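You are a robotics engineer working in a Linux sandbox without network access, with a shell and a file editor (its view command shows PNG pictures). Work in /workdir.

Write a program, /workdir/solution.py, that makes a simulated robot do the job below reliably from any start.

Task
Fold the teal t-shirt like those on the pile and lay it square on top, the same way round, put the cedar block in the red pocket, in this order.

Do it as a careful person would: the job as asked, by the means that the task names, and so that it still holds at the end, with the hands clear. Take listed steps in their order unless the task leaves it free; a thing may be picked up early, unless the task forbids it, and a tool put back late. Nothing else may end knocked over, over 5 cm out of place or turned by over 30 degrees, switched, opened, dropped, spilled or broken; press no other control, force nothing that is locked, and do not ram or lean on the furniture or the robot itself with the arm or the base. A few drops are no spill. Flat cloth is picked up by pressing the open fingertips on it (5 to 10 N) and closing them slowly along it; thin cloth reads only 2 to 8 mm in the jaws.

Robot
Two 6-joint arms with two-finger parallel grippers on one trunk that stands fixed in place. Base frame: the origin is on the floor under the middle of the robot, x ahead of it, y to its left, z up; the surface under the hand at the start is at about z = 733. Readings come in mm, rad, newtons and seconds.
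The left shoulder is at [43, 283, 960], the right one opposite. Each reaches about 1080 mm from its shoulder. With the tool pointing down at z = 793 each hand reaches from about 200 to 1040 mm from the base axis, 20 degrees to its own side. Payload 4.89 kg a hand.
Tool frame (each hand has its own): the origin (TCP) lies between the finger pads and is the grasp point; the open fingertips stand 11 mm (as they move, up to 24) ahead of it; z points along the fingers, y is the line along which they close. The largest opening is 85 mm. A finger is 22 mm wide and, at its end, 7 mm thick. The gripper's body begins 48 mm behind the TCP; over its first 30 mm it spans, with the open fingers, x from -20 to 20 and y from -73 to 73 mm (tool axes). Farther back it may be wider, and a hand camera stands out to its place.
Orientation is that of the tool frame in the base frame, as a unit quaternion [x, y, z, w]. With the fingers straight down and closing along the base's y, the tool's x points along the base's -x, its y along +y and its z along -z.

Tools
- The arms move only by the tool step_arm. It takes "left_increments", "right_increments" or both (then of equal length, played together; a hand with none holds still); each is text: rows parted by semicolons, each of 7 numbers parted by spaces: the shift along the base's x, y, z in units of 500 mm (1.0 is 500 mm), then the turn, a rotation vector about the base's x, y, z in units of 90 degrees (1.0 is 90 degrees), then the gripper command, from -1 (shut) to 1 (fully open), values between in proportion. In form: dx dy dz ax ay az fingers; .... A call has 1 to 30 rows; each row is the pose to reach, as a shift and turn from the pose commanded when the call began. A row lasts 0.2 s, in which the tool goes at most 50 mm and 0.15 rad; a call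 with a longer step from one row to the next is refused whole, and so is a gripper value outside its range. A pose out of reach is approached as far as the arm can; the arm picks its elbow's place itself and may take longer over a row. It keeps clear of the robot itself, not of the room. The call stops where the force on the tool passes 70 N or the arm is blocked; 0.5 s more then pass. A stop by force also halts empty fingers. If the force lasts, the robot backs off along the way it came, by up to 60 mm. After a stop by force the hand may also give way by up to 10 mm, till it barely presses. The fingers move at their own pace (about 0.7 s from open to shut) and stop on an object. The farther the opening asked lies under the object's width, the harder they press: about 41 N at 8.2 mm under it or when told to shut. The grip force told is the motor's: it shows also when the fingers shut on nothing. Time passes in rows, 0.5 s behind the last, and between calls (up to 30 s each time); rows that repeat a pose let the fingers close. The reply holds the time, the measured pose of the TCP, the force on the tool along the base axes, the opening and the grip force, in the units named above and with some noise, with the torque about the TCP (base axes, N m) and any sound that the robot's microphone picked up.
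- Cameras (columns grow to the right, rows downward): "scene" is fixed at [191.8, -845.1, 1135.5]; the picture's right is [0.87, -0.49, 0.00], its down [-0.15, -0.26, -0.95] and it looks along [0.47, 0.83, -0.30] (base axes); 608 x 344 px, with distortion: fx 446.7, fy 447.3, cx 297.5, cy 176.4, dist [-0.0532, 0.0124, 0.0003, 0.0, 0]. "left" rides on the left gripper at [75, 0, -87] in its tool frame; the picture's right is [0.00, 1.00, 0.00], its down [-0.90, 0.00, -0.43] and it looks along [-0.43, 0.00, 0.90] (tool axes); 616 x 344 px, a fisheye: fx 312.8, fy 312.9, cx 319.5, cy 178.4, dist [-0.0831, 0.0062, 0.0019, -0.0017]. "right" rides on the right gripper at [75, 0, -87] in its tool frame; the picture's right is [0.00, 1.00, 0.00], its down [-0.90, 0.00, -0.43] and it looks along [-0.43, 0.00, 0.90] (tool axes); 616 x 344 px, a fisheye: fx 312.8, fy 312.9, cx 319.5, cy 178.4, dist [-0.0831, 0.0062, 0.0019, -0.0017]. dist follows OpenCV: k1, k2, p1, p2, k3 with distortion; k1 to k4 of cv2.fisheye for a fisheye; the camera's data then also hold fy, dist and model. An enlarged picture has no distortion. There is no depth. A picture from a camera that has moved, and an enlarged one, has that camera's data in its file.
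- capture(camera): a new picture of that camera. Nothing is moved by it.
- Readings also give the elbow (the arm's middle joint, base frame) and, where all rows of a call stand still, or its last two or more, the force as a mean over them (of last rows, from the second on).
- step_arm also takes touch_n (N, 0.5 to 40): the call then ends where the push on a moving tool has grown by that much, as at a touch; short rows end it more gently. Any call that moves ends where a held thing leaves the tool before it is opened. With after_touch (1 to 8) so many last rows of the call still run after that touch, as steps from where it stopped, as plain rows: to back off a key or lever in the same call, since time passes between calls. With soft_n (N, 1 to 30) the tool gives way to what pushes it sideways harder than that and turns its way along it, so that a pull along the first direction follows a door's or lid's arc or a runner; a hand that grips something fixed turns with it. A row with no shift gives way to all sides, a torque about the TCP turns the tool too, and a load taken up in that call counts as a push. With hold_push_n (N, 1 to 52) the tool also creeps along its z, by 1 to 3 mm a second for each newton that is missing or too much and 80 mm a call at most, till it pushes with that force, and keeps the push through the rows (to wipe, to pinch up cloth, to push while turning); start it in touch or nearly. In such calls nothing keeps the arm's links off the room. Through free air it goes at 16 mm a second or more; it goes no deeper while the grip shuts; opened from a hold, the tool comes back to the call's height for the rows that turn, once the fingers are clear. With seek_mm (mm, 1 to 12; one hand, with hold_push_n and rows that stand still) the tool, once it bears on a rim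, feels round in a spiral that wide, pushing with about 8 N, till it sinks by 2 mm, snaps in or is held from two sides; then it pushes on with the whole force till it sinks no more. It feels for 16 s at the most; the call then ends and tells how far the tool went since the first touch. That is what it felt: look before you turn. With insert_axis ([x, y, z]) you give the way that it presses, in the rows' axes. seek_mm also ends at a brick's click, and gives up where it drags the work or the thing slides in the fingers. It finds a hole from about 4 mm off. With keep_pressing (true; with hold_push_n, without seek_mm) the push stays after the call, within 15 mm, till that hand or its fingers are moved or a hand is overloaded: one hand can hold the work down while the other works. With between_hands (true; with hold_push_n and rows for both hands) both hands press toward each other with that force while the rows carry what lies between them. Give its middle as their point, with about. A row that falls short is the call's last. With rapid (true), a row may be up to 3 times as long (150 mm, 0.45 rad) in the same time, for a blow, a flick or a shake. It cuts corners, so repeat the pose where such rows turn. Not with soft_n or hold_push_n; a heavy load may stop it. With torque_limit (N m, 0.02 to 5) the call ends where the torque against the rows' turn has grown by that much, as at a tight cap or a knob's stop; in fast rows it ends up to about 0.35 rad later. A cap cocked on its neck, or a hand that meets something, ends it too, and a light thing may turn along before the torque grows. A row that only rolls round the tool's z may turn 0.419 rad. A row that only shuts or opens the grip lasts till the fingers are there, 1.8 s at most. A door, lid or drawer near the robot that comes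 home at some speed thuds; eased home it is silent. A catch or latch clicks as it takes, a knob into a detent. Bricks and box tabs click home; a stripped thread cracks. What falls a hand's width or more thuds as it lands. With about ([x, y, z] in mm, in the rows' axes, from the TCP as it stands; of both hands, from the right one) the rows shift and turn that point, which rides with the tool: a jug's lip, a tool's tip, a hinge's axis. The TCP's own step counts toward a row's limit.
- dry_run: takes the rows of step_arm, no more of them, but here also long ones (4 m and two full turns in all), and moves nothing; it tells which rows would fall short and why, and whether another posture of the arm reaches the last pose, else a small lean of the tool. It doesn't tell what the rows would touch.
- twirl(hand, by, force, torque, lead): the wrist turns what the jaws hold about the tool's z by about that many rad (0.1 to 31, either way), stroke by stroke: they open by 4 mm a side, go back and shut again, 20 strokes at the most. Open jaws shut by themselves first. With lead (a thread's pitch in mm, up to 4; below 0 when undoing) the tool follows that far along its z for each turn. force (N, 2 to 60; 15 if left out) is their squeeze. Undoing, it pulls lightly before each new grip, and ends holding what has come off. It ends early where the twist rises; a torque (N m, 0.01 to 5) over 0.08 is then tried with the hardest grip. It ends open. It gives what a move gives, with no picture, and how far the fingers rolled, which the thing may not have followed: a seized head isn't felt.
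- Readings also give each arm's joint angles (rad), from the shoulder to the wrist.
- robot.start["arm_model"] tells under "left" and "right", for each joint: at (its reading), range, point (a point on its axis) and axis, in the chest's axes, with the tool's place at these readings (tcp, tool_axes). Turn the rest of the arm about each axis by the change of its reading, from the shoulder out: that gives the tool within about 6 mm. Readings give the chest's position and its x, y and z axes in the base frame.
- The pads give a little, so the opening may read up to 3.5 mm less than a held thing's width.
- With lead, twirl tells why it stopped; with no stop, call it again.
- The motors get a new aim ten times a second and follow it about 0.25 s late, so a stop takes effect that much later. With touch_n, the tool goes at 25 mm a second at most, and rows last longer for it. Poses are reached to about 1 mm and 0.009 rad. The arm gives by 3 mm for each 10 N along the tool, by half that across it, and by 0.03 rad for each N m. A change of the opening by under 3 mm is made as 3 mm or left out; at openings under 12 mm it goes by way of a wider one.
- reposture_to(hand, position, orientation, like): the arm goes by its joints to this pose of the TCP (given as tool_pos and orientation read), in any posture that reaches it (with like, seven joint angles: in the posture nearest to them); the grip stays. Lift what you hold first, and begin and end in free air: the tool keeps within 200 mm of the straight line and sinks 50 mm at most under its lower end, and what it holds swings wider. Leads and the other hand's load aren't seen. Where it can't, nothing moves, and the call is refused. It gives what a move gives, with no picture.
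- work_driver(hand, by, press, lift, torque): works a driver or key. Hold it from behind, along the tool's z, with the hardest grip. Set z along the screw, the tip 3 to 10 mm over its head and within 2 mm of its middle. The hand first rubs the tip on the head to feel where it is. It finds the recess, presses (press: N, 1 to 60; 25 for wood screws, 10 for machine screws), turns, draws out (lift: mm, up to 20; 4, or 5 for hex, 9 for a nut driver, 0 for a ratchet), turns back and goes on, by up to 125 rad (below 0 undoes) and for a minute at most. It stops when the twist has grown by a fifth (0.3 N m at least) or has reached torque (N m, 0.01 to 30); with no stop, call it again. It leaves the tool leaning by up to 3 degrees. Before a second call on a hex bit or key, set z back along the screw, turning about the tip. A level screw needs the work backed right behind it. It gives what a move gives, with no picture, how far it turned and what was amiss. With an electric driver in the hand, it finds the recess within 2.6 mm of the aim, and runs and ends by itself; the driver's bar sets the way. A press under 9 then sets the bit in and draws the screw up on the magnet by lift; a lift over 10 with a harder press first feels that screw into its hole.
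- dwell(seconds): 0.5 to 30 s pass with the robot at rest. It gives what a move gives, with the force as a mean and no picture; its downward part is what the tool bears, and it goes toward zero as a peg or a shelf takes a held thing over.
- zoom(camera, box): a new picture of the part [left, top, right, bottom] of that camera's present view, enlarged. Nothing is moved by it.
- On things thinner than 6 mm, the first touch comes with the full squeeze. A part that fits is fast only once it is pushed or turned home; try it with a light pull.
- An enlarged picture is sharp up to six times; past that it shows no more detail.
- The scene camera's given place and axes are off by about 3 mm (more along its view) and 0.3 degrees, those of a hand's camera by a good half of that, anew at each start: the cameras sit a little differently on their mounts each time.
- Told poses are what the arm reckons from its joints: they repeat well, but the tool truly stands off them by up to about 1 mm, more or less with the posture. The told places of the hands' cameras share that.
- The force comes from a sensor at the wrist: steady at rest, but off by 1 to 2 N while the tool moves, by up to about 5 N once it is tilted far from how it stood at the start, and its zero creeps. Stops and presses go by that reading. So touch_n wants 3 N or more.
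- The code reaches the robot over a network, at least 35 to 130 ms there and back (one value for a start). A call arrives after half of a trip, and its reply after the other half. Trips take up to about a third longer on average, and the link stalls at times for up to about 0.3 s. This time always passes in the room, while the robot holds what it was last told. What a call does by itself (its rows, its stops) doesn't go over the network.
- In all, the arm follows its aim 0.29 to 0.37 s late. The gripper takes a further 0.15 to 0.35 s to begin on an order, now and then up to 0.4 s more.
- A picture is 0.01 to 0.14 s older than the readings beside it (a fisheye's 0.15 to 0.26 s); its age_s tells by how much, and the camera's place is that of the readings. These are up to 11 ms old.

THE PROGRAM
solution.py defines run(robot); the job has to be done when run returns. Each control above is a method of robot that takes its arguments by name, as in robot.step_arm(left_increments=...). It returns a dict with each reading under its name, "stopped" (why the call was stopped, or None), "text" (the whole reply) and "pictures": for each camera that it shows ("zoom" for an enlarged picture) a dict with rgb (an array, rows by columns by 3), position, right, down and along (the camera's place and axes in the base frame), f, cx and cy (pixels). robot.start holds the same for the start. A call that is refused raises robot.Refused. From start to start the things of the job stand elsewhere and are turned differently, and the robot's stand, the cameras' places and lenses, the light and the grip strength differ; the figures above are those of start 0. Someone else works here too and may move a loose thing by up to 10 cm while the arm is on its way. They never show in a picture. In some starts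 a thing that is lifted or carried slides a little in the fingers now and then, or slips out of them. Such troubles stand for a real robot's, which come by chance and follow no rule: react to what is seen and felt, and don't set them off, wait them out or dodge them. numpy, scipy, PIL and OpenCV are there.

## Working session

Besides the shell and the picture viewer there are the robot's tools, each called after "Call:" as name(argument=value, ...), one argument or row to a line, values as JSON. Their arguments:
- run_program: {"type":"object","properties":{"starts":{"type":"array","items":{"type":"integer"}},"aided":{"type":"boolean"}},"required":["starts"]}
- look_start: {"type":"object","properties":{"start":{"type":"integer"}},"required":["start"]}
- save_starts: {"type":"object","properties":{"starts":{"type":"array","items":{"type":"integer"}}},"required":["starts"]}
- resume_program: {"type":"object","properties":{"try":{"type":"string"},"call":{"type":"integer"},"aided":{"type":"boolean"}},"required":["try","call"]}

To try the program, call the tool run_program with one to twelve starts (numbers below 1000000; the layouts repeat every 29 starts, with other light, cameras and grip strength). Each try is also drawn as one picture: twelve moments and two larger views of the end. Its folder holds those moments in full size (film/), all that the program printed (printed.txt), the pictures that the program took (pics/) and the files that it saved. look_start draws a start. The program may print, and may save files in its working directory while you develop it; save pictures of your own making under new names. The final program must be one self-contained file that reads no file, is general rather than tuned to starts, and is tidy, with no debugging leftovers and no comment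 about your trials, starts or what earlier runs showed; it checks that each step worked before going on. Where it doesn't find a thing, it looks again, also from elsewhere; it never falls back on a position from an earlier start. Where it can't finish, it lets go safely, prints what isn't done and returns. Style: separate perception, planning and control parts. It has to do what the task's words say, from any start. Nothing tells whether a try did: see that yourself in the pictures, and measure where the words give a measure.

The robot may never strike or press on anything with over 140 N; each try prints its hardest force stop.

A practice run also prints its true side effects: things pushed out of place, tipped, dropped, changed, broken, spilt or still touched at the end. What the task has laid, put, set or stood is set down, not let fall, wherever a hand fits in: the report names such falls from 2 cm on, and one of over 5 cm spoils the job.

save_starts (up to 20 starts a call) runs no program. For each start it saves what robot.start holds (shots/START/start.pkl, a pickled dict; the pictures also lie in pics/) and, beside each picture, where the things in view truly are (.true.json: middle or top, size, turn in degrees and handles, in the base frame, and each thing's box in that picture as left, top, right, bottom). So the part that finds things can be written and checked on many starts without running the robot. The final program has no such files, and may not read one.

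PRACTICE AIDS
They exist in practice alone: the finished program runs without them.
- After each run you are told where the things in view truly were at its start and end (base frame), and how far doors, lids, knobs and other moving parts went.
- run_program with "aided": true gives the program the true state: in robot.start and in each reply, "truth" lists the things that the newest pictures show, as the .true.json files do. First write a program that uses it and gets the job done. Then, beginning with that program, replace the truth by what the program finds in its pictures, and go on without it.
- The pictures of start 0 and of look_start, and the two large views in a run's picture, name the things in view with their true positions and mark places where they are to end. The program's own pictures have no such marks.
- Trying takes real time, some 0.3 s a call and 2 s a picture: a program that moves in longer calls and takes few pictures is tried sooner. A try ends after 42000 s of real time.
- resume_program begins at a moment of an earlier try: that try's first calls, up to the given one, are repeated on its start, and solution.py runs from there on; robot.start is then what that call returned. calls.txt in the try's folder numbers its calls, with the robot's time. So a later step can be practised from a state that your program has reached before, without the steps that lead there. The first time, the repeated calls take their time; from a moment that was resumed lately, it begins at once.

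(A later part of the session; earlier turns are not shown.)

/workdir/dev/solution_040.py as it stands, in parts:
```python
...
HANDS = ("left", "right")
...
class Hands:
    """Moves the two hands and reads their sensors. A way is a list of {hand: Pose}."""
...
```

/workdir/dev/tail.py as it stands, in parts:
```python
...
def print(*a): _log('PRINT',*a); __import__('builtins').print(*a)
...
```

View /workdir/dev/v.jpg

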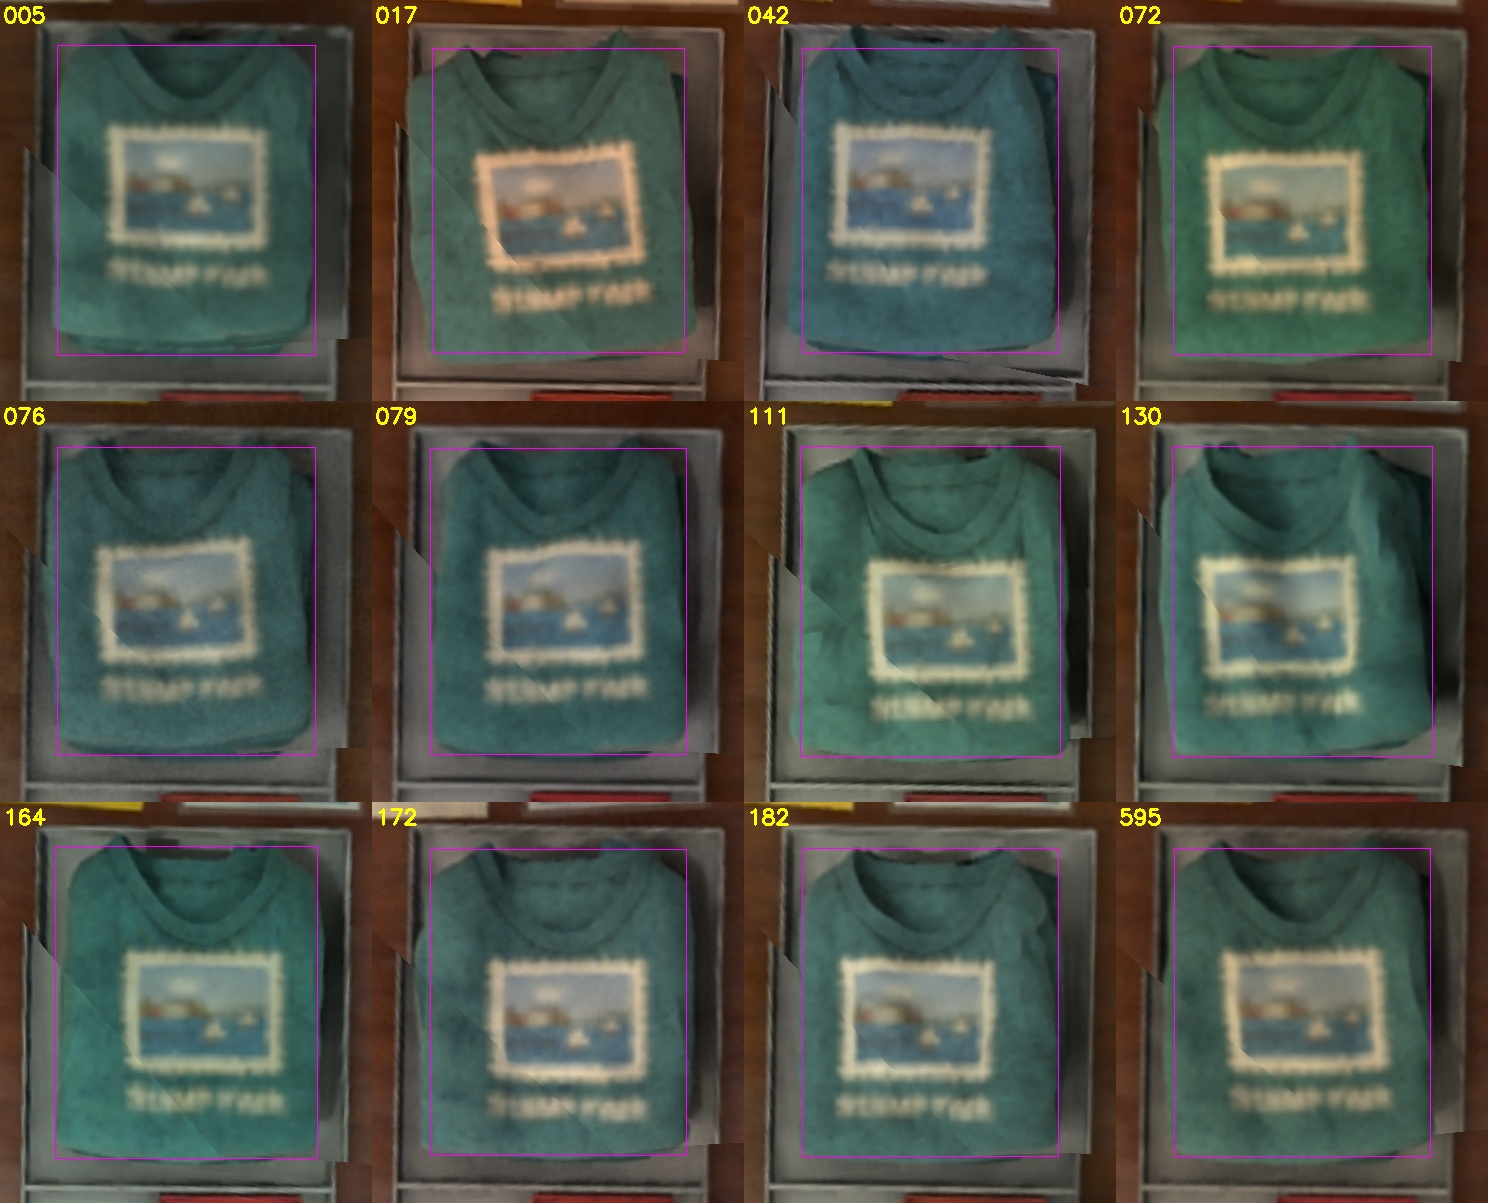

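```bash
cd /workdir; cmp solution.py dev/solution_040.py && cat > solution.py <<'E'
def run(robot):
    print(robot.start["stopped"])
    print(robot.start["text"][:1500])
E
```

```text
(no output)
```

Call:
resume_program(
  try="040_start2079",
  call=70,
)

```text
start 2079: the program ran to its end; ended at 113 s after 0 calls; force stops 0; side effects: fair tee is still touched; picture: runs/041_start2079/film.png
truly, at the start (base frame, mm): teal t-shirt middle [663.0, 73.0, 724.0], its own corners (two of the hem, then the upper outer ends) [[889.0, -94.0, 723.0], [886.0, 236.0, 723.0], [537.0, 315.0, 723.0], [669.0, -42.0, 741.0]], the middle of its top edge [459.0, 60.0, 723.0], 96% lying open; cedar block middle [717.0, -253.0, 735.0], turned -154.0 degrees; red pocket top [441.0, 450.0, 726.0], turned -90.0 degrees; folded teal t-shirt middle [614.0, 484.0, 755.0]; folded teal t-shirt middle [608.0, 490.0, 735.0]; keeping tray middle [575.0, 489.0, 729.0], turned -90.0 degrees; sleeved postcard middle [823.0, 426.0, 722.0], turned 91.0 degrees; shallow basket middle [534.0, -339.0, 746.0], turned -90.0 degrees; lot ticket middle [824.0, 596.0, 722.0], turned -92.0 degrees; numbering press knob middle [760.0, -373.0, 796.0], turned to -0.0 degrees (shut 0.0, open 18.0); library seal press lever middle [749.0, 777.0, 854.0], turned to -0.0 degrees (shut 0.0, open 26.0)
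truly, at the end (base frame, mm): teal t-shirt middle [678.0, 115.0, 728.0], its own corners (two of the hem, then the upper outer ends) [[625.0, 330.0, 747.0], [707.0, 335.0, 735.0], [612.0, -3.0, 726.0], [705.0, 4.0, 746.0]], the middle of its top edge [678.0, -85.0, 723.0], 50% lying open; cedar block middle [717.0, -253.0, 735.0], turned -154.0 degrees; red pocket top [441.0, 450.0, 726.0], turned -90.0 degrees; sleeved postcard middle [823.0, 426.0, 722.0], turned 91.0 degrees; folded teal t-shirt middle [614.0, 484.0, 755.0]; folded teal t-shirt middle [608.0, 490.0, 735.0]; keeping tray middle [575.0, 489.0, 729.0], turned -90.0 degrees; lot ticket middle [824.0, 596.0, 722.0], turned -92.0 degrees; outgoing mail tray middle [1042.0, 294.0, 738.0], turned -90.0 degrees; postal scale tare key middle [934.0, -13.0, 743.0], slid to -0.0 (shut 0.0, open 3.0); sleeve heat sealer middle [1047.0, 544.0, 759.0], turned -90.0 degrees; postal scale middle [1042.0, 54.0, 745.0], turned -90.0 degrees; sleeve heat sealer bar middle [1057.0, 544.0, 817.0], turned to -0.0 degrees (shut 0.0, open 24.0); desk stool middle [732.0, 262.0, 214.0], turned -160.0 degrees
truly, parts that move: numbering press knob turns from 0 (shut) to 18 (open) degrees: -0 at the start, -0 to -0 on the way, -0 at the end; library seal press lever turns from 0 (shut) to 26 (open) degrees: -0 at the start, -0 to -0 on the way, -0 at the end; postage printer print key slides from 0 (shut) to 3 (open) mm: -0 at the start, -0 to -0 on the way, -0 at the end; postal scale tare key slides from 0 (shut) to 3 (open) mm: -0 at the start, -0 to -0 on the way, -0 at the end; desk right top drawer slides from 0 (shut) to 360 (open) mm: 0 at the start, 0 to 0 on the way, 0 at the end; desk right second drawer slides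 from 0 (shut) to 360 (open) mm: 0 at the start, 0 to 0 on the way, 0 at the end; sleeve heat sealer bar turns from 0 (shut) to 24 (open) degrees: -0 at the start, -0 to -0 on the way, -0 at the end
None
t: 112.7
left_tool_pos: [742.5, 312.8, 748.9]
left_orientation: [0.001, 0.999, -0.004, -0.033]
left_ft_force: [0.4, -1.6, 6.5]
left_moment: [-0.1, 0.01, 0.03]
left_finger_gap: 2.8
left_grasp_force: 82.3
left_joint angles: [-0.042, 0.791, 0.0, 1.511, 2.236, 1.564, -0.044]
left_elbow: [361.9, 426.1, 1259.0]
right_tool_pos: [601.7, 313.5, 750.2]
right_orientation: [0.001, 0.983, 0.001, 0.183]
right_ft_force: [0.6, 0.3, 7.3]
right_moment: [-0.08, 0.19, -0.02]
right_finger_gap: 5.3
right_grasp_force: 13.4
right_joint angles: [0.859, 1.208, 0.0, 0.784, 2.239, 1.845, 0.827]
right_elbow: [314.1, -115.1, 1110.9]
left joints allow a turn about the tool's z of: [2.967, -2.967]
right joints allow a turn about the tool's z of: [2.094, -3.84]
chest position: [-0.2, 0.0, 959.9]
chest axes: [[1.0, 0.0, 0.0003], [0.0, 1.0, 0.0002], [-0.0003, -0.0002, 1.0]]
```

```bash
cd /workdir; cp dev/solution_040.py solution.py; md5sum solution.py
```

```text
acef447c96d0389242765ee1aa8809a0  solution.py
```

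```bash
cd /workdir; cat > solution.py <<'E'
def run(robot):
    print(robot.start["stopped"])
    print(robot.start["text"][:700])
E
```

```text
(no output)
```

Call:
resume_program(
  try="040_start2079",
  call=92,
)

```text
start 2079: the program ran to its end; ended at 151 s after 0 calls; force stops 0; side effects: fair tee is still touched; picture: runs/042_start2079/film.png
truly, at the start (base frame, mm): teal t-shirt middle [663.0, 73.0, 724.0], its own corners (two of the hem, then the upper outer ends) [[889.0, -94.0, 723.0], [886.0, 236.0, 723.0], [537.0, 315.0, 723.0], [669.0, -42.0, 741.0]], the middle of its top edge [459.0, 60.0, 723.0], 96% lying open; cedar block middle [717.0, -253.0, 735.0], turned -154.0 degrees; red pocket top [441.0, 450.0, 726.0], turned -90.0 degrees; folded teal t-shirt middle [614.0, 484.0, 755.0]; folded teal t-shirt middle [608.0, 490.0, 735.0]; keeping tray middle [575.0, 489.0, 729.0], turned -90.0 degrees; sleeved postcard middle [823.0, 426.0, 722.0], turned 91.0 degrees; shallow basket middle [534.0, -339.0, 746.0], turned -90.0 degrees; lot ticket middle [824.0, 596.0, 722.0], turned -92.0 degrees; numbering press knob middle [760.0, -373.0, 796.0], turned to -0.0 degrees (shut 0.0, open 18.0); library seal press lever middle [749.0, 777.0, 854.0], turned to -0.0 degrees (shut 0.0, open 26.0)
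truly, at the end (base frame, mm): teal t-shirt middle [680.0, 33.0, 735.0], its own corners (two of the hem, then the upper outer ends) [[638.0, -87.0, 723.0], [698.0, -87.0, 728.0], [616.0, 25.0, 726.0], [707.0, 36.0, 739.0]], the middle of its top edge [679.0, -55.0, 723.0], 22% lying open; cedar block middle [717.0, -253.0, 735.0], turned -154.0 degrees; red pocket top [441.0, 450.0, 726.0], turned -90.0 degrees; postal scale tare key middle [934.0, -13.0, 743.0], slid to -0.0 (shut 0.0, open 3.0); shallow basket middle [534.0, -339.0, 746.0], turned -90.0 degrees; numbering press knob middle [760.0, -373.0, 796.0], turned to -0.0 degrees (shut 0.0, open 18.0); desk right top drawer middle [567.0, -206.0, 568.0], slid to 0.0 (shut 0.0, open 360.0); postal scale middle [1042.0, 54.0, 745.0], turned -90.0 degrees; numbering press middle [764.0, -373.0, 764.0], turned -90.0 degrees; sleeved postcard middle [823.0, 426.0, 722.0], turned 91.0 degrees; folded teal t-shirt middle [614.0, 484.0, 755.0]; outgoing mail tray middle [1042.0, 294.0, 738.0], turned -90.0 degrees; folded teal t-shirt middle [608.0, 490.0, 735.0]; keeping tray middle [575.0, 489.0, 729.0], turned -90.0 degrees; postage printer print key middle [1028.0, -165.0, 851.0], slid to -0.0 (shut 0.0, open 3.0); postage printer middle [1041.0, -166.0, 783.0], turned -90.0 degrees
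truly, parts that move: numbering press knob turns from 0 (shut) to 18 (open) degrees: -0 at the start, -0 to -0 on the way, -0 at the end; library seal press lever turns from 0 (shut) to 26 (open) degrees: -0 at the start, -0 to -0 on the way, -0 at the end; postal scale tare key slides from 0 (shut) to 3 (open) mm: -0 at the start, -0 to -0 on the way, -0 at the end; sleeve heat sealer bar turns from 0 (shut) to 24 (open) degrees: -0 at the start, -0 to -0 on the way, -0 at the end; desk right top drawer slides from 0 (shut) to 360 (open) mm: 0 at the start, 0 to 0 on the way, 0 at the end; postage printer print key slides from 0 (shut) to 3 (open) mm: -0 at the start, -0 to -0 on the way, -0 at the end; desk right second drawer slides from 0 (shut) to 360 (open) mm: 0 at the start, 0 to 0 on the way, 0 at the end
None
t: 150.5
left_tool_pos: [681.9, 72.9, 753.6]
left_orientation: [0.015, 1.0, -0.006, 0.002]
left_ft_force: [-0.4, -0.5, 9.3]
left_moment: [-0.21, 0.06, -0.09]
left_finger_gap: 8.7
left_grasp_force: 82.3
left_joint angles: [0.316, 0.801, 0.0, 1.499, 2.306, 1.56, 0.286]
left_elbow: [347.9, 319.1, 1256.0]
right_tool_pos: [519.7, -379.9, 1003.9]
right_orientation: [-0.002, 1.0, -0.001, 0.0]
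right_ft_force: [0.0, -0.4, 0.0]
right_moment: [0.07, 0.01, 0.01]
right_finger_gap: 85.2
right_grasp_force: 0.1
right_joint angles: [-0.208, -0.058, 0.0, 1.99, 1.93, 1.573, -0.211]
right_elbow: [37.1, -408.1, 1383.9]
left joints allow a turn about the tool's z of: [3.316, -2.618]
chest position: [-0.1, 0.1, 95
```

```bash
cd /workdir; cp dev/solution_040.py solution.py; md5sum solution.py
```

```text
acef447c96d0389242765ee1aa8809a0  solution.py
```

```bash
cd /workdir; cp dev/solution_040.py solution.py; cat >> solution.py <<'E'


_old_play = Hands._play
def _play(self, rows, **o):
    import inspect
    s = _old_play(self, rows, **o)
    f = {h: round(float(np.linalg.norm(self.reading[h + "_ft_force"]))) for h in HANDS}
    if s or max(f.values()) > 20:
        print(self.reading["t"], [x.function for x in inspect.stack()[1:5]], f, str(s)[:110])
    return s
Hands._play = _play
E
```

```text
(no output)
```

Call:
run_program(
  starts=[2079],
  aided=true,
)

```text
start 2079: the program ran to its end; ended at 316 s after 156 calls; force stops 0; side effects: none; picture: runs/043_start2079/film.png
truly, at the start (base frame, mm): teal t-shirt middle [663.0, 73.0, 724.0], its own corners (two of the hem, then the upper outer ends) [[889.0, -94.0, 723.0], [886.0, 236.0, 723.0], [537.0, 315.0, 723.0], [669.0, -42.0, 741.0]], the middle of its top edge [459.0, 60.0, 723.0], 96% lying open; cedar block middle [717.0, -253.0, 735.0], turned -154.0 degrees; red pocket top [441.0, 450.0, 726.0], turned -90.0 degrees; folded teal t-shirt middle [614.0, 484.0, 755.0]; folded teal t-shirt middle [608.0, 490.0, 735.0]; keeping tray middle [575.0, 489.0, 729.0], turned -90.0 degrees; sleeved postcard middle [823.0, 426.0, 722.0], turned 91.0 degrees; shallow basket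 middle [534.0, -339.0, 746.0], turned -90.0 degrees; lot ticket middle [824.0, 596.0, 722.0], turned -92.0 degrees; numbering press knob middle [760.0, -373.0, 796.0], turned to -0.0 degrees (shut 0.0, open 18.0); library seal press lever middle [749.0, 777.0, 854.0], turned to -0.0 degrees (shut 0.0, open 26.0)
truly, at the end (base frame, mm): teal t-shirt middle [598.0, 491.0, 767.0], its own corners (two of the hem, then the upper outer ends) [[709.0, 542.0, 760.0], [718.0, 462.0, 767.0], [621.0, 552.0, 773.0], [598.0, 469.0, 763.0]], the middle of its top edge [705.0, 482.0, 766.0], 26% lying open; cedar block middle [442.0, 449.0, 743.0], turned 0.0 degrees; red pocket top [441.0, 450.0, 726.0], turned -90.0 degrees; shallow basket middle [534.0, -339.0, 746.0], turned -90.0 degrees; folded teal t-shirt middle [614.0, 484.0, 749.0]; keeping tray middle [575.0, 489.0, 729.0], turned -90.0 degrees; folded teal t-shirt middle [608.0, 490.0, 733.0]; numbering press knob middle [760.0, -373.0, 796.0], turned to -0.0 degrees (shut 0.0, open 18.0); numbering press middle [764.0, -373.0, 764.0], turned -90.0 degrees; sleeved postcard middle [823.0, 426.0, 722.0], turned 91.0 degrees
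truly, parts that move: numbering press knob turns from 0 (shut) to 18 (open) degrees: -0 at the start, -0 to -0 on the way, -0 at the end; library seal press lever turns from 0 (shut) to 26 (open) degrees: -0 at the start, -0 to -0 on the way, -0 at the end; postage printer print key slides from 0 (shut) to 3 (open) mm: -0 at the start, -0 to -0 on the way, -0 at the end; postal scale tare key slides from 0 (shut) to 3 (open) mm: -0 at the start, -0 to -0 on the way, -0 at the end; desk right top drawer slides from 0 (shut) to 360 (open) mm: 0 at the start, 0 to 0 on the way, 0 at the end; desk right second drawer slides from 0 (shut) to 360 (open) mm: 0 at the start, 0 to 0 on the way, 0 at the end; sleeve heat sealer bar turns from 0 (shut) to 24 (open) degrees: -0 at the start, -0 to -0 on the way, -0 at the end; library seal press seal die slides from 0 (shut) to 16 (open) mm: -0 at the start, -0 to -0 on the way, -0 at the end
13.4 ['sink', 'touch_down', 'survey', 'fold_and_stack'] {'left': 1, 'right': 2} stopped in row 14 (right hand): the force on the tool changed by as much as was asked; the commanded pose now 
39.4 ['sink', 'touch_down', 'pinch', 'fold_first_side'] {'left': 1, 'right': 2} stopped in row 5 (right hand): the force on the tool changed by as much as was asked; the commanded pose now l
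41.1 ['sink', 'touch_down', 'pinch', 'fold_first_side'] {'left': 2, 'right': 1} stopped in row 5 (left hand): the force on the tool changed by as much as was asked; the commanded pose now li
79.0 ['sink', 'touch_down', 'pinch', 'fold_second_side'] {'left': 1, 'right': 2} stopped in row 5 (right hand): the force on the tool changed by as much as was asked; the commanded pose now l
80.6 ['sink', 'touch_down', 'pinch', 'fold_second_side'] {'left': 2, 'right': 1} stopped in row 5 (left hand): the force on the tool changed by as much as was asked; the commanded pose now li
109.7 ['sink', 'touch_down', 'pinch', 'fold_hem_up'] {'left': 3, 'right': 2} stopped in row 7 (left hand): the force on the tool changed by as much as was asked; the commanded pose now li
111.5 ['sink', 'touch_down', 'pinch', 'fold_hem_up'] {'left': 2, 'right': 3} stopped in row 6 (right hand): the force on the tool changed by as much as was asked; the commanded pose now l
151.1 ['sink', 'touch_down', 'gather', 'lay_on_pile'] {'left': 3, 'right': 1} stopped in row 11 (left hand): the force on the tool changed by as much as was asked; the commanded pose now l
275.1 ['sink', 'touch_down', 'carry_block', 'move_block_on'] {'left': 1, 'right': 1} stopped in row 7 (right hand): the force on the tool changed by as much as was asked; the commanded pose now l
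307.4 ['sink', 'touch_down', 'carry_block', 'move_block_on'] {'left': 2, 'right': 0} stopped in row 7 (left hand): the force on the tool changed by as much as was asked; the commanded pose now li
```

```bash
cd /workdir; cp dev/solution_040.py solution.py; md5sum solution.py; cat runs/043_start2079/printed.txt | cut -c1-230
```

```text
acef447c96d0389242765ee1aa8809a0  solution.py
13.4 ['sink', 'touch_down', 'survey', 'fold_and_stack'] {'left': 1, 'right': 2} stopped in row 14 (right hand): the force on the tool changed by as much as was asked; the commanded pose now 
39.4 ['sink', 'touch_down', 'pinch', 'fold_first_side'] {'left': 1, 'right': 2} stopped in row 5 (right hand): the force on the tool changed by as much as was asked; the commanded pose now l
41.1 ['sink', 'touch_down', 'pinch', 'fold_first_side'] {'left': 2, 'right': 1} stopped in row 5 (left hand): the force on the tool changed by as much as was asked; the commanded pose now li
79.0 ['sink', 'touch_down', 'pinch', 'fold_second_side'] {'left': 1, 'right': 2} stopped in row 5 (right hand): the force on the tool changed by as much as was asked; the commanded pose now l
80.6 ['sink', 'touch_down', 'pinch', 'fold_second_side'] {'left': 2, 'right': 1} stopped in row 5 (left hand): the force on the tool changed by as much as was asked; the commanded pose now li
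109.7 ['sink', 'touch_down', 'pinch', 'fold_hem_up'] {'left': 3, 'right': 2} stopped in row 7 (left hand): the force on the tool changed by as much as was asked; the commanded pose now li
111.5 ['sink', 'touch_down', 'pinch', 'fold_hem_up'] {'left': 2, 'right': 3} stopped in row 6 (right hand): the force on the tool changed by as much as was asked; the commanded pose now l
151.1 ['sink', 'touch_down', 'gather', 'lay_on_pile'] {'left': 3, 'right': 1} stopped in row 11 (left hand): the force on the tool changed by as much as was asked; the commanded pose now l
275.1 ['sink', 'touch_down', 'carry_block', 'move_block_on'] {'left': 1, 'right': 1} stopped in row 7 (right hand): the force on the tool changed by as much as was asked; the commanded pose now l
307.4 ['sink', 'touch_down', 'carry_block', 'move_block_on'] {'left': 2, 'right': 0} stopped in row 7 (left hand): the force on the tool changed by as much as was asked; the commanded pose now li
```

```bash
cd /workdir; cat > solution.py <<'E'
def run(robot):
    print(robot.start["stopped"])
    print(robot.start["text"][:300])
E
grep -v -E '^[0-9]+ [0-9.]+ s (step_arm|dwell|capture)$' runs/040_start2079/calls.txt
```

```text
(no output)
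```

Call:
resume_program(
  try="040_start2079",
  call=149,
)

```text
start 2079: the program ran to its end; ended at 300 s after 0 calls; force stops 0; side effects: cedar block is still touched; picture: runs/044_start2079/film.png
truly, at the start (base frame, mm): teal t-shirt middle [663.0, 73.0, 724.0], its own corners (two of the hem, then the upper outer ends) [[889.0, -94.0, 723.0], [886.0, 236.0, 723.0], [537.0, 315.0, 723.0], [669.0, -42.0, 741.0]], the middle of its top edge [459.0, 60.0, 723.0], 96% lying open; cedar block middle [717.0, -253.0, 735.0], turned -154.0 degrees; red pocket top [441.0, 450.0, 726.0], turned -90.0 degrees; folded teal t-shirt middle [614.0, 484.0, 755.0]; folded teal t-shirt middle [608.0, 490.0, 735.0]; keeping tray middle [575.0, 489.0, 729.0], turned -90.0 degrees; sleeved postcard middle [823.0, 426.0, 722.0], turned 91.0 degrees; shallow basket middle [534.0, -339.0, 746.0], turned -90.0 degrees; lot ticket middle [824.0, 596.0, 722.0], turned -92.0 degrees; numbering press knob middle [760.0, -373.0, 796.0], turned to -0.0 degrees (shut 0.0, open 18.0); library seal press lever middle [749.0, 777.0, 854.0], turned to -0.0 degrees (shut 0.0, open 26.0)
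truly, at the end (base frame, mm): teal t-shirt middle [599.0, 489.0, 767.0], its own corners (two of the hem, then the upper outer ends) [[716.0, 537.0, 766.0], [707.0, 473.0, 765.0], [626.0, 553.0, 772.0], [605.0, 463.0, 763.0]], the middle of its top edge [711.0, 491.0, 766.0], 25% lying open; cedar block middle [441.0, 449.0, 743.0], turned 1.0 degrees; red pocket top [441.0, 450.0, 726.0], turned -90.0 degrees; keeping tray middle [575.0, 489.0, 729.0], turned -90.0 degrees; folded teal t-shirt middle [608.0, 490.0, 733.0]; folded teal t-shirt middle [613.0, 484.0, 749.0]; shallow basket middle [534.0, -339.0, 746.0], turned -90.0 degrees; numbering press knob middle [760.0, -373.0, 796.0], turned to -0.0 degrees (shut 0.0, open 18.0); numbering press middle [764.0, -373.0, 764.0], turned -90.0 degrees; sleeved postcard middle [823.0, 426.0, 722.0], turned 91.0 degrees; lot ticket middle [824.0, 596.0, 722.0], turned -92.0 degrees
truly, parts that move: numbering press knob turns from 0 (shut) to 18 (open) degrees: -0 at the start, -0 to -0 on the way, -0 at the end; library seal press lever turns from 0 (shut) to 26 (open) degrees: -0 at the start, -0 to -0 on the way, -0 at the end; postal scale tare key slides from 0 (shut) to 3 (open) mm: -0 at the start, -0 to -0 on the way, -0 at the end; desk right top drawer slides from 0 (shut) to 360 (open) mm: 0 at the start, 0 to 0 on the way, 0 at the end; postage printer print key slides from 0 (shut) to 3 (open) mm: -0 at the start, -0 to -0 on the way, -0 at the end; sleeve heat sealer bar turns from 0 (shut) to 24 (open) degrees: -0 at the start, -0 to -0 on the way, -0 at the end; library seal press seal die slides from 0 (shut) to 16 (open) mm: -0 at the start, -0 to -0 on the way, -0 at the end
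stopped in row 7 (left hand): the force on the tool changed by as much as was asked; the commanded pose now lies on the row's line, as far along as the tool got
t: 300.2
left_tool_pos: [440.8, 449.2, 761.8]
left_orientation: [0.0, 1.0, -0.002, -0.001]
left_ft_force: [0.3, 0.3, 1.5]
left_moment: [-0.02, 0.01, 0.0]
left_finger_gap: 40.3
left_grasp_force: 82.3
left_joint angles: [-0.436, 0.274, 0.0, 2.494, 2.766, 1.569, -0.438]
left_elbow: [166.9, 462.1, 1369.
```

```bash
cd /workdir; cp dev/solution_040.py solution.py; md5sum solution.py
```

```text
acef447c96d0389242765ee1aa8809a0  solution.py
```

```bash
cd /workdir; cat > solution.py <<'E'
def run(robot):
    s = robot.start
    print(s["stopped"], [(k, s[k]) for k in s if "force" in k or "gap" in k])
E
```

```text
(no output)
```

Call:
resume_program(
  try="040_start2079",
  call=53,
)

```text
start 2079: the program ran to its end; ended at 82 s after 0 calls; force stops 0; side effects: fair tee is still touched; picture: runs/045_start2079/film.png
truly, at the start (base frame, mm): teal t-shirt middle [663.0, 73.0, 724.0], its own corners (two of the hem, then the upper outer ends) [[889.0, -94.0, 723.0], [886.0, 236.0, 723.0], [537.0, 315.0, 723.0], [669.0, -42.0, 741.0]], the middle of its top edge [459.0, 60.0, 723.0], 96% lying open; cedar block middle [717.0, -253.0, 735.0], turned -154.0 degrees; red pocket top [441.0, 450.0, 726.0], turned -90.0 degrees; folded teal t-shirt middle [614.0, 484.0, 755.0]; folded teal t-shirt middle [608.0, 490.0, 735.0]; keeping tray middle [575.0, 489.0, 729.0], turned -90.0 degrees; sleeved postcard middle [823.0, 426.0, 722.0], turned 91.0 degrees; shallow basket middle [534.0, -339.0, 746.0], turned -90.0 degrees; lot ticket middle [824.0, 596.0, 722.0], turned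 -92.0 degrees; numbering press knob middle [760.0, -373.0, 796.0], turned to -0.0 degrees (shut 0.0, open 18.0); library seal press lever middle [749.0, 777.0, 854.0], turned to -0.0 degrees (shut 0.0, open 26.0)
truly, at the end (base frame, mm): teal t-shirt middle [648.0, 102.0, 725.0], its own corners (two of the hem, then the upper outer ends) [[550.0, 329.0, 723.0], [693.0, 329.0, 729.0], [609.0, -15.0, 729.0], [466.0, -3.0, 722.0]], the middle of its top edge [675.0, -98.0, 723.0], 73% lying open; cedar block middle [717.0, -253.0, 735.0], turned -154.0 degrees; red pocket top [441.0, 450.0, 726.0], turned -90.0 degrees; keeping tray middle [575.0, 489.0, 729.0], turned -90.0 degrees; folded teal t-shirt middle [614.0, 484.0, 755.0]; folded teal t-shirt middle [608.0, 490.0, 735.0]; desk right top drawer middle [567.0, -206.0, 568.0], slid to 0.0 (shut 0.0, open 360.0); sleeved postcard middle [823.0, 426.0, 722.0], turned 91.0 degrees; shallow basket middle [534.0, -339.0, 746.0], turned -90.0 degrees; lot ticket middle [824.0, 596.0, 722.0], turned -92.0 degrees; desk right second drawer middle [567.0, -206.0, 365.0], slid to 0.0 (shut 0.0, open 360.0)
truly, parts that move: numbering press knob turns from 0 (shut) to 18 (open) degrees: -0 at the start, -0 to -0 on the way, -0 at the end; library seal press lever turns from 0 (shut) to 26 (open) degrees: -0 at the start, -0 to -0 on the way, -0 at the end; postage printer print key slides from 0 (shut) to 3 (open) mm: -0 at the start, -0 to -0 on the way, -0 at the end; postal scale tare key slides from 0 (shut) to 3 (open) mm: -0 at the start, -0 to -0 on the way, -0 at the end; desk right top drawer slides from 0 (shut) to 360 (open) mm: 0 at the start, 0 to 0 on the way, 0 at the end; desk right second drawer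 slides from 0 (shut) to 360 (open) mm: 0 at the start, 0 to 0 on the way, 0 at the end; sleeve heat sealer bar turns from 0 (shut) to 24 (open) degrees: -0 at the start, -0 to -0 on the way, -0 at the end
None [('left_ft_force', [0.8, -0.9, 9.4]), ('left_finger_gap', 2.8), ('left_grasp_force', 82.3), ('right_ft_force', [0.1, -0.1, 7.4]), ('right_finger_gap', 1.9), ('right_grasp_force', 82.1)]
```

Call:
resume_program(
  try="040_start2079",
  call=35,
)

```text
start 2079: the program ran to its end; ended at 48 s after 0 calls; force stops 0; side effects: fair tee is still touched; picture: runs/046_start2079/film.png
truly, at the start (base frame, mm): teal t-shirt middle [663.0, 73.0, 724.0], its own corners (two of the hem, then the upper outer ends) [[889.0, -94.0, 723.0], [886.0, 236.0, 723.0], [537.0, 315.0, 723.0], [669.0, -42.0, 741.0]], the middle of its top edge [459.0, 60.0, 723.0], 96% lying open; cedar block middle [717.0, -253.0, 735.0], turned -154.0 degrees; red pocket top [441.0, 450.0, 726.0], turned -90.0 degrees; folded teal t-shirt middle [614.0, 484.0, 755.0]; folded teal t-shirt middle [608.0, 490.0, 735.0]; keeping tray middle [575.0, 489.0, 729.0], turned -90.0 degrees; sleeved postcard middle [823.0, 426.0, 722.0], turned 91.0 degrees; shallow basket middle [534.0, -339.0, 746.0], turned -90.0 degrees; lot ticket middle [824.0, 596.0, 722.0], turned -92.0 degrees; numbering press knob middle [760.0, -373.0, 796.0], turned to -0.0 degrees (shut 0.0, open 18.0); library seal press lever middle [749.0, 777.0, 854.0], turned to -0.0 degrees (shut 0.0, open 26.0)
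truly, at the end (base frame, mm): teal t-shirt middle [664.0, 80.0, 725.0], its own corners (two of the hem, then the upper outer ends) [[895.0, -76.0, 723.0], [887.0, 216.0, 723.0], [534.0, 298.0, 723.0], [667.0, -27.0, 740.0]], the middle of its top edge [458.0, 79.0, 723.0], 87% lying open; cedar block middle [717.0, -253.0, 735.0], turned -154.0 degrees; red pocket top [441.0, 450.0, 726.0], turned -90.0 degrees; postal scale tare key middle [934.0, -13.0, 743.0], slid to -0.0 (shut 0.0, open 3.0); postal scale middle [1042.0, 54.0, 745.0], turned -90.0 degrees; outgoing mail tray middle [1042.0, 294.0, 738.0], turned -90.0 degrees; sleeved postcard middle [823.0, 426.0, 722.0], turned 91.0 degrees; keeping tray middle [575.0, 489.0, 729.0], turned -90.0 degrees; folded teal t-shirt middle [614.0, 484.0, 755.0]; folded teal t-shirt middle [608.0, 490.0, 735.0]; postage printer print key middle [1028.0, -165.0, 851.0], slid to -0.0 (shut 0.0, open 3.0); postage printer middle [1041.0, -166.0, 783.0], turned -90.0 degrees; desk right top drawer middle [567.0, -206.0, 568.0], slid to 0.0 (shut 0.0, open 360.0); sleeve heat sealer middle [1047.0, 544.0, 759.0], turned -90.0 degrees; picture postcard middle [1190.0, 133.0, 1030.0], turned -90.0 degrees; sleeve heat sealer bar middle [1057.0, 544.0, 817.0], turned to -0.0 degrees (shut 0.0, open 24.0)
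truly, parts that move: numbering press knob turns from 0 (shut) to 18 (open) degrees: -0 at the start, -0 to -0 on the way, -0 at the end; library seal press lever turns from 0 (shut) to 26 (open) degrees: -0 at the start, -0 to -0 on the way, -0 at the end; postage printer print key slides from 0 (shut) to 3 (open) mm: -0 at the start, -0 to -0 on the way, -0 at the end; postal scale tare key slides from 0 (shut) to 3 (open) mm: -0 at the start, -0 to -0 on the way, -0 at the end; desk right top drawer slides from 0 (shut) to 360 (open) mm: 0 at the start, 0 to 0 on the way, 0 at the end; desk right second drawer slides from 0 (shut) to 360 (open) mm: 0 at the start, 0 to 0 on the way, 0 at the end; sleeve heat sealer bar turns from 0 (shut) to 24 (open) degrees: -0 at the start, -0 to -0 on the way, -0 at the end
None [('left_ft_force', [0.9, 1.7, 7.6]), ('left_finger_gap', 4.0), ('left_grasp_force', 10.7), ('right_ft_force', [-0.7, -1.0, 6.6]), ('right_finger_gap', 3.1), ('right_grasp_force', 31.0)]
```

```bash
cd /workdir; cp dev/solution_040.py solution.py; md5sum solution.py
```

```text
acef447c96d0389242765ee1aa8809a0  solution.py
```

```bash
cd /workdir; cat > solution.py <<'E'
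def run(robot):
    s = robot.start
    print(s["stopped"], [(k, s[k]) for k in s if "force" in k or "gap" in k])
E
```

```text
(no output)
```

Call:
resume_program(
  try="040_start2079",
  call=132,
)

```text
start 2079: the program ran to its end; ended at 268 s after 0 calls; force stops 0; side effects: cedar block is still touched; picture: runs/047_start2079/film.png
truly, at the start (base frame, mm): teal t-shirt middle [663.0, 73.0, 724.0], its own corners (two of the hem, then the upper outer ends) [[889.0, -94.0, 723.0], [886.0, 236.0, 723.0], [537.0, 315.0, 723.0], [669.0, -42.0, 741.0]], the middle of its top edge [459.0, 60.0, 723.0], 96% lying open; cedar block middle [717.0, -253.0, 735.0], turned -154.0 degrees; red pocket top [441.0, 450.0, 726.0], turned -90.0 degrees; folded teal t-shirt middle [614.0, 484.0, 755.0]; folded teal t-shirt middle [608.0, 490.0, 735.0]; keeping tray middle [575.0, 489.0, 729.0], turned -90.0 degrees; sleeved postcard middle [823.0, 426.0, 722.0], turned 91.0 degrees; shallow basket middle [534.0, -339.0, 746.0], turned -90.0 degrees; lot ticket middle [824.0, 596.0, 722.0], turned -92.0 degrees; numbering press knob middle [760.0, -373.0, 796.0], turned to -0.0 degrees (shut 0.0, open 18.0); library seal press lever middle [749.0, 777.0, 854.0], turned to -0.0 degrees (shut 0.0, open 26.0)
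truly, at the end (base frame, mm): teal t-shirt middle [599.0, 489.0, 767.0], its own corners (two of the hem, then the upper outer ends) [[716.0, 537.0, 766.0], [707.0, 473.0, 765.0], [626.0, 553.0, 772.0], [605.0, 463.0, 763.0]], the middle of its top edge [711.0, 491.0, 766.0], 25% lying open; cedar block middle [453.0, 113.0, 735.0], turned 0.0 degrees; red pocket top [441.0, 450.0, 726.0], turned -90.0 degrees; folded teal t-shirt middle [613.0, 484.0, 749.0]; keeping tray middle [575.0, 489.0, 729.0], turned -90.0 degrees; folded teal t-shirt middle [608.0, 490.0, 733.0]; desk right top drawer middle [567.0, -206.0, 568.0], slid to 0.0 (shut 0.0, open 360.0); sleeved postcard middle [823.0, 426.0, 722.0], turned 91.0 degrees
truly, parts that move: numbering press knob turns from 0 (shut) to 18 (open) degrees: -0 at the start, -0 to -0 on the way, -0 at the end; library seal press lever turns from 0 (shut) to 26 (open) degrees: -0 at the start, -0 to -0 on the way, -0 at the end; postal scale tare key slides from 0 (shut) to 3 (open) mm: -0 at the start, -0 to -0 on the way, -0 at the end; desk right top drawer slides from 0 (shut) to 360 (open) mm: 0 at the start, 0 to 0 on the way, 0 at the end; postage printer print key slides from 0 (shut) to 3 (open) mm: -0 at the start, -0 to -0 on the way, -0 at the end; sleeve heat sealer bar turns from 0 (shut) to 24 (open) degrees: -0 at the start, -0 to -0 on the way, -0 at the end; library seal press seal die slides from 0 (shut) to 16 (open) mm: -0 at the start, -0 to -0 on the way, -0 at the end
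stopped in row 7 (right hand): the force on the tool changed by as much as was asked; the commanded pose now lies on the row's line, as far along as the tool got [('left_ft_force', [0.1, 0.5, 0.4]), ('left_finger_gap', 85.2), ('left_grasp_force', 0.0), ('right_ft_force', [-0.1, 0.0, 0.7]), ('right_finger_gap', 26.0), ('right_grasp_force', 65.7)]
```

```bash
cd /workdir; cp dev/solution_040.py solution.py; md5sum solution.py
```

```text
acef447c96d0389242765ee1aa8809a0  solution.py
```

```bash
cd /workdir; md5sum solution.py dev/solution_040.py; wc -l solution.py dev/parts/*; ls runs | tail -30
```

```text
acef447c96d0389242765ee1aa8809a0  solution.py
acef447c96d0389242765ee1aa8809a0  dev/solution_040.py
  1341 solution.py
    91 dev/parts/a_head.py
   457 dev/parts/b_see.py
   297 dev/parts/c_plan.py
   132 dev/parts/d_ctl.py
   364 dev/parts/e_job.py
  2682 total
029_start319020
029_start585
029_start587
029_start589
029_start591
029_start592
029_start594
029_start595
029_start596
029_start597
029_start599
040_start2005
040_start2017
040_start2042
040_start2072
040_start2076
040_start2079
040_start2111
040_start2130
040_start2164
040_start2172
040_start2182
040_start595
041_start2079
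042_start2079
043_start2079
044_start2079
045_start2079
046_start2079
047_start2079
```

```bash
cd /workdir; cat dev/parts/d_ctl.py
```

```text
# ---------------------------------------------------------------------------------------------
# Control
# ---------------------------------------------------------------------------------------------

ROWS_A_CALL = 30
TURN_A_ROW = 0.12  # rad


class Hands:
    """Moves the two hands and reads their sensors. A way is a list of {hand: Pose}."""

    def __init__(self, robot):
        self.robot = robot
        self.reading = robot.start
        self.asked_gap = {hand: min(self.gap(hand), FULL_GAP) for hand in HANDS}
        self.colour_gains = {hand: 1 for hand in HANDS}

    def gap(self, hand):
        return self.reading[f"{hand}_finger_gap"]

    def holds(self, hand):
        return self.gap(hand) > self.asked_gap[hand] + 0.7 and self.reading[f"{hand}_grasp_force"] > 5

    def pose(self, hand):
        rotation = Rotation.from_quat(self.reading[f"{hand}_orientation"])
        tcp = np.array(self.reading[f"{hand}_tool_pos"], float)
        return Pose(tcp, rotation, self.asked_gap[hand]).backed(-FINGER_LENGTH)

    def poses(self, hands=HANDS):
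        return {hand: self.pose(hand) for hand in hands}

    def _row_text(self, hand, pose):
        now = self.pose(hand)
        turn = (pose.rotation * now.rotation.inv()).as_rotvec() / (np.pi / 2)
        fingers = np.clip(2 * pose.gap / FULL_GAP - 1, -1, 1)
        return " ".join(f"{value:.5f}" for value in (*(pose.tcp - now.tcp) / 500, *turn, fingers))

    def _play(self, rows, **options):
        """Run rows in one call; returns why it was stopped, or None."""
        increments = {f"{hand}_increments": ";".join(self._row_text(hand, row[hand]) for row in rows)
                      for hand in rows[0]}
        try:
            self.reading = self.robot.step_arm(**increments, **options)
        except self.robot.Refused as refusal:
            raise Trouble(f"a move was refused: {refusal}") from refusal
        self.asked_gap.update({hand: pose.gap for hand, pose in rows[-1].items()})
        return self.reading["stopped"]

    def _rows(self, way, stride):
        now = self.poses({hand for poses in way for hand in poses})
        rows = []
        for poses in way:
            goal = {**now, **poses}
            turns = {hand: (goal[hand].rotation * now[hand].rotation.inv()).as_rotvec() for hand in now}
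            count = max(max(np.linalg.norm(goal[hand].tcp - now[hand].tcp) / stride,
                            np.linalg.norm(turns[hand]) / TURN_A_ROW) for hand in now)
            for share in np.linspace(0, 1, int(count) + 2)[1:]:
                rows.append({hand: Pose(pose.tip + share * (goal[hand].tip - pose.tip),
                                        Rotation.from_rotvec(share * turns[hand]) * pose.rotation, goal[hand].gap)
                             for hand, pose in now.items()})
            now = goal
        return rows

    def follow(self, way, stride=44.0, tolerance=18.0):
        """Go along a way, `stride` mm a row, and make sure that the hands got there."""
        rows = self._rows(way, stride)
        for first in range(0, len(rows), ROWS_A_CALL):
            part = rows[first:first + ROWS_A_CALL]
            stopped = self._play(part)
            if stopped:
                raise Trouble(f"a move was cut short: {stopped}")
            if any(np.linalg.norm(self.pose(hand).tip - pose.tip) > tolerance for hand, pose in part[-1].items()):
                raise Trouble("a hand did not get where it was sent")

    def move(self, poses, stride=44.0):
        self.follow([poses], stride)

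    def move_toward(self, poses, stride=44.0):
        """Like move, where it does not matter if the arms fall short."""
        self.follow([poses], stride, np.inf)

    def sink(self, hand, depth, force=4.0):
        """Go down gently, and stop where something pushes back; tells whether it did."""
        rows = self._rows([{hand: self.pose(hand).shifted(up=-depth)}], max(4.0, depth / (ROWS_A_CALL - 1)))
        return bool(self._play(rows, touch_n=force))

    def touch_down(self, hand, depth):
        if not self.sink(hand, depth):
            raise Trouble(f"the {hand} hand felt nothing under it")

    def pinch(self, hands):
        """Press the open fingertips on the cloth just below them and close them along it."""
        for hand in hands:
            self.touch_down(hand, 34)
        self._play([{hand: pose.shifted(up=-2) for hand, pose in self.poses(hands).items()}])
        self._play([{hand: pose.shifted(up=fingertip_lag(pose.gap) - 1.7).opened(0)
                     for hand, pose in self.poses(hands).items()}])
        self._confirm_cloth(hands)

    def gather(self, hand):
        """Like a pinch, from wide open: the hand rises as its fingertips swing forward."""
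        self.touch_down(hand, 56)
        start = self.pose(hand)
        gaps = np.linspace(start.gap, 18, int((start.gap - 14) / 6) + 1)
        closing = [start.backed(fingertip_lag(start.gap) - fingertip_lag(before) + 0.1 * k).opened(gap)
                   for k, (before, gap) in enumerate(zip(gaps, gaps[1:]), 1)]
        self._play([{hand: pose} for pose in [start] * 3 + closing + [closing[-1].opened(0)]], hold_push_n=9)
        self._confirm_cloth([hand])

    def _confirm_cloth(self, hands):
        self._play([{hand: pose.shifted(up=7) for hand, pose in self.poses(hands).items()}] * 3)
        if any(self.gap(hand) < 0.7 for hand in hands):
            raise Trouble("a pinch missed the cloth")

    def let_go(self, hands, gap=28.0, rise=0.0, back=40.0):
        """Open, draw back along the fingers and go up."""
        self.move_toward({hand: pose.shifted(up=rise).opened(gap) for hand, pose in self.poses(hands).items()})
        opened = self.poses(hands)
        drawn = {hand: pose.backed(back) for hand, pose in opened.items()}
        self.follow([opened, drawn, {hand: pose.shifted(up=35) for hand, pose in drawn.items()}], 22, np.inf)

    def pictures(self, hands):
        self.reading = self.robot.dwell(seconds=0.5)
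        poses = self.poses(hands)
        return [Picture(self.robot.capture(camera=hand)["pictures"][hand], pose.tcp, pose.rotation, self.gap(hand))
                .balanced(self.colour_gains[hand]) for hand, pose in poses.items()]

    def look_from(self, poses):
        self.move_toward(poses)
        return self.pictures(poses)
```

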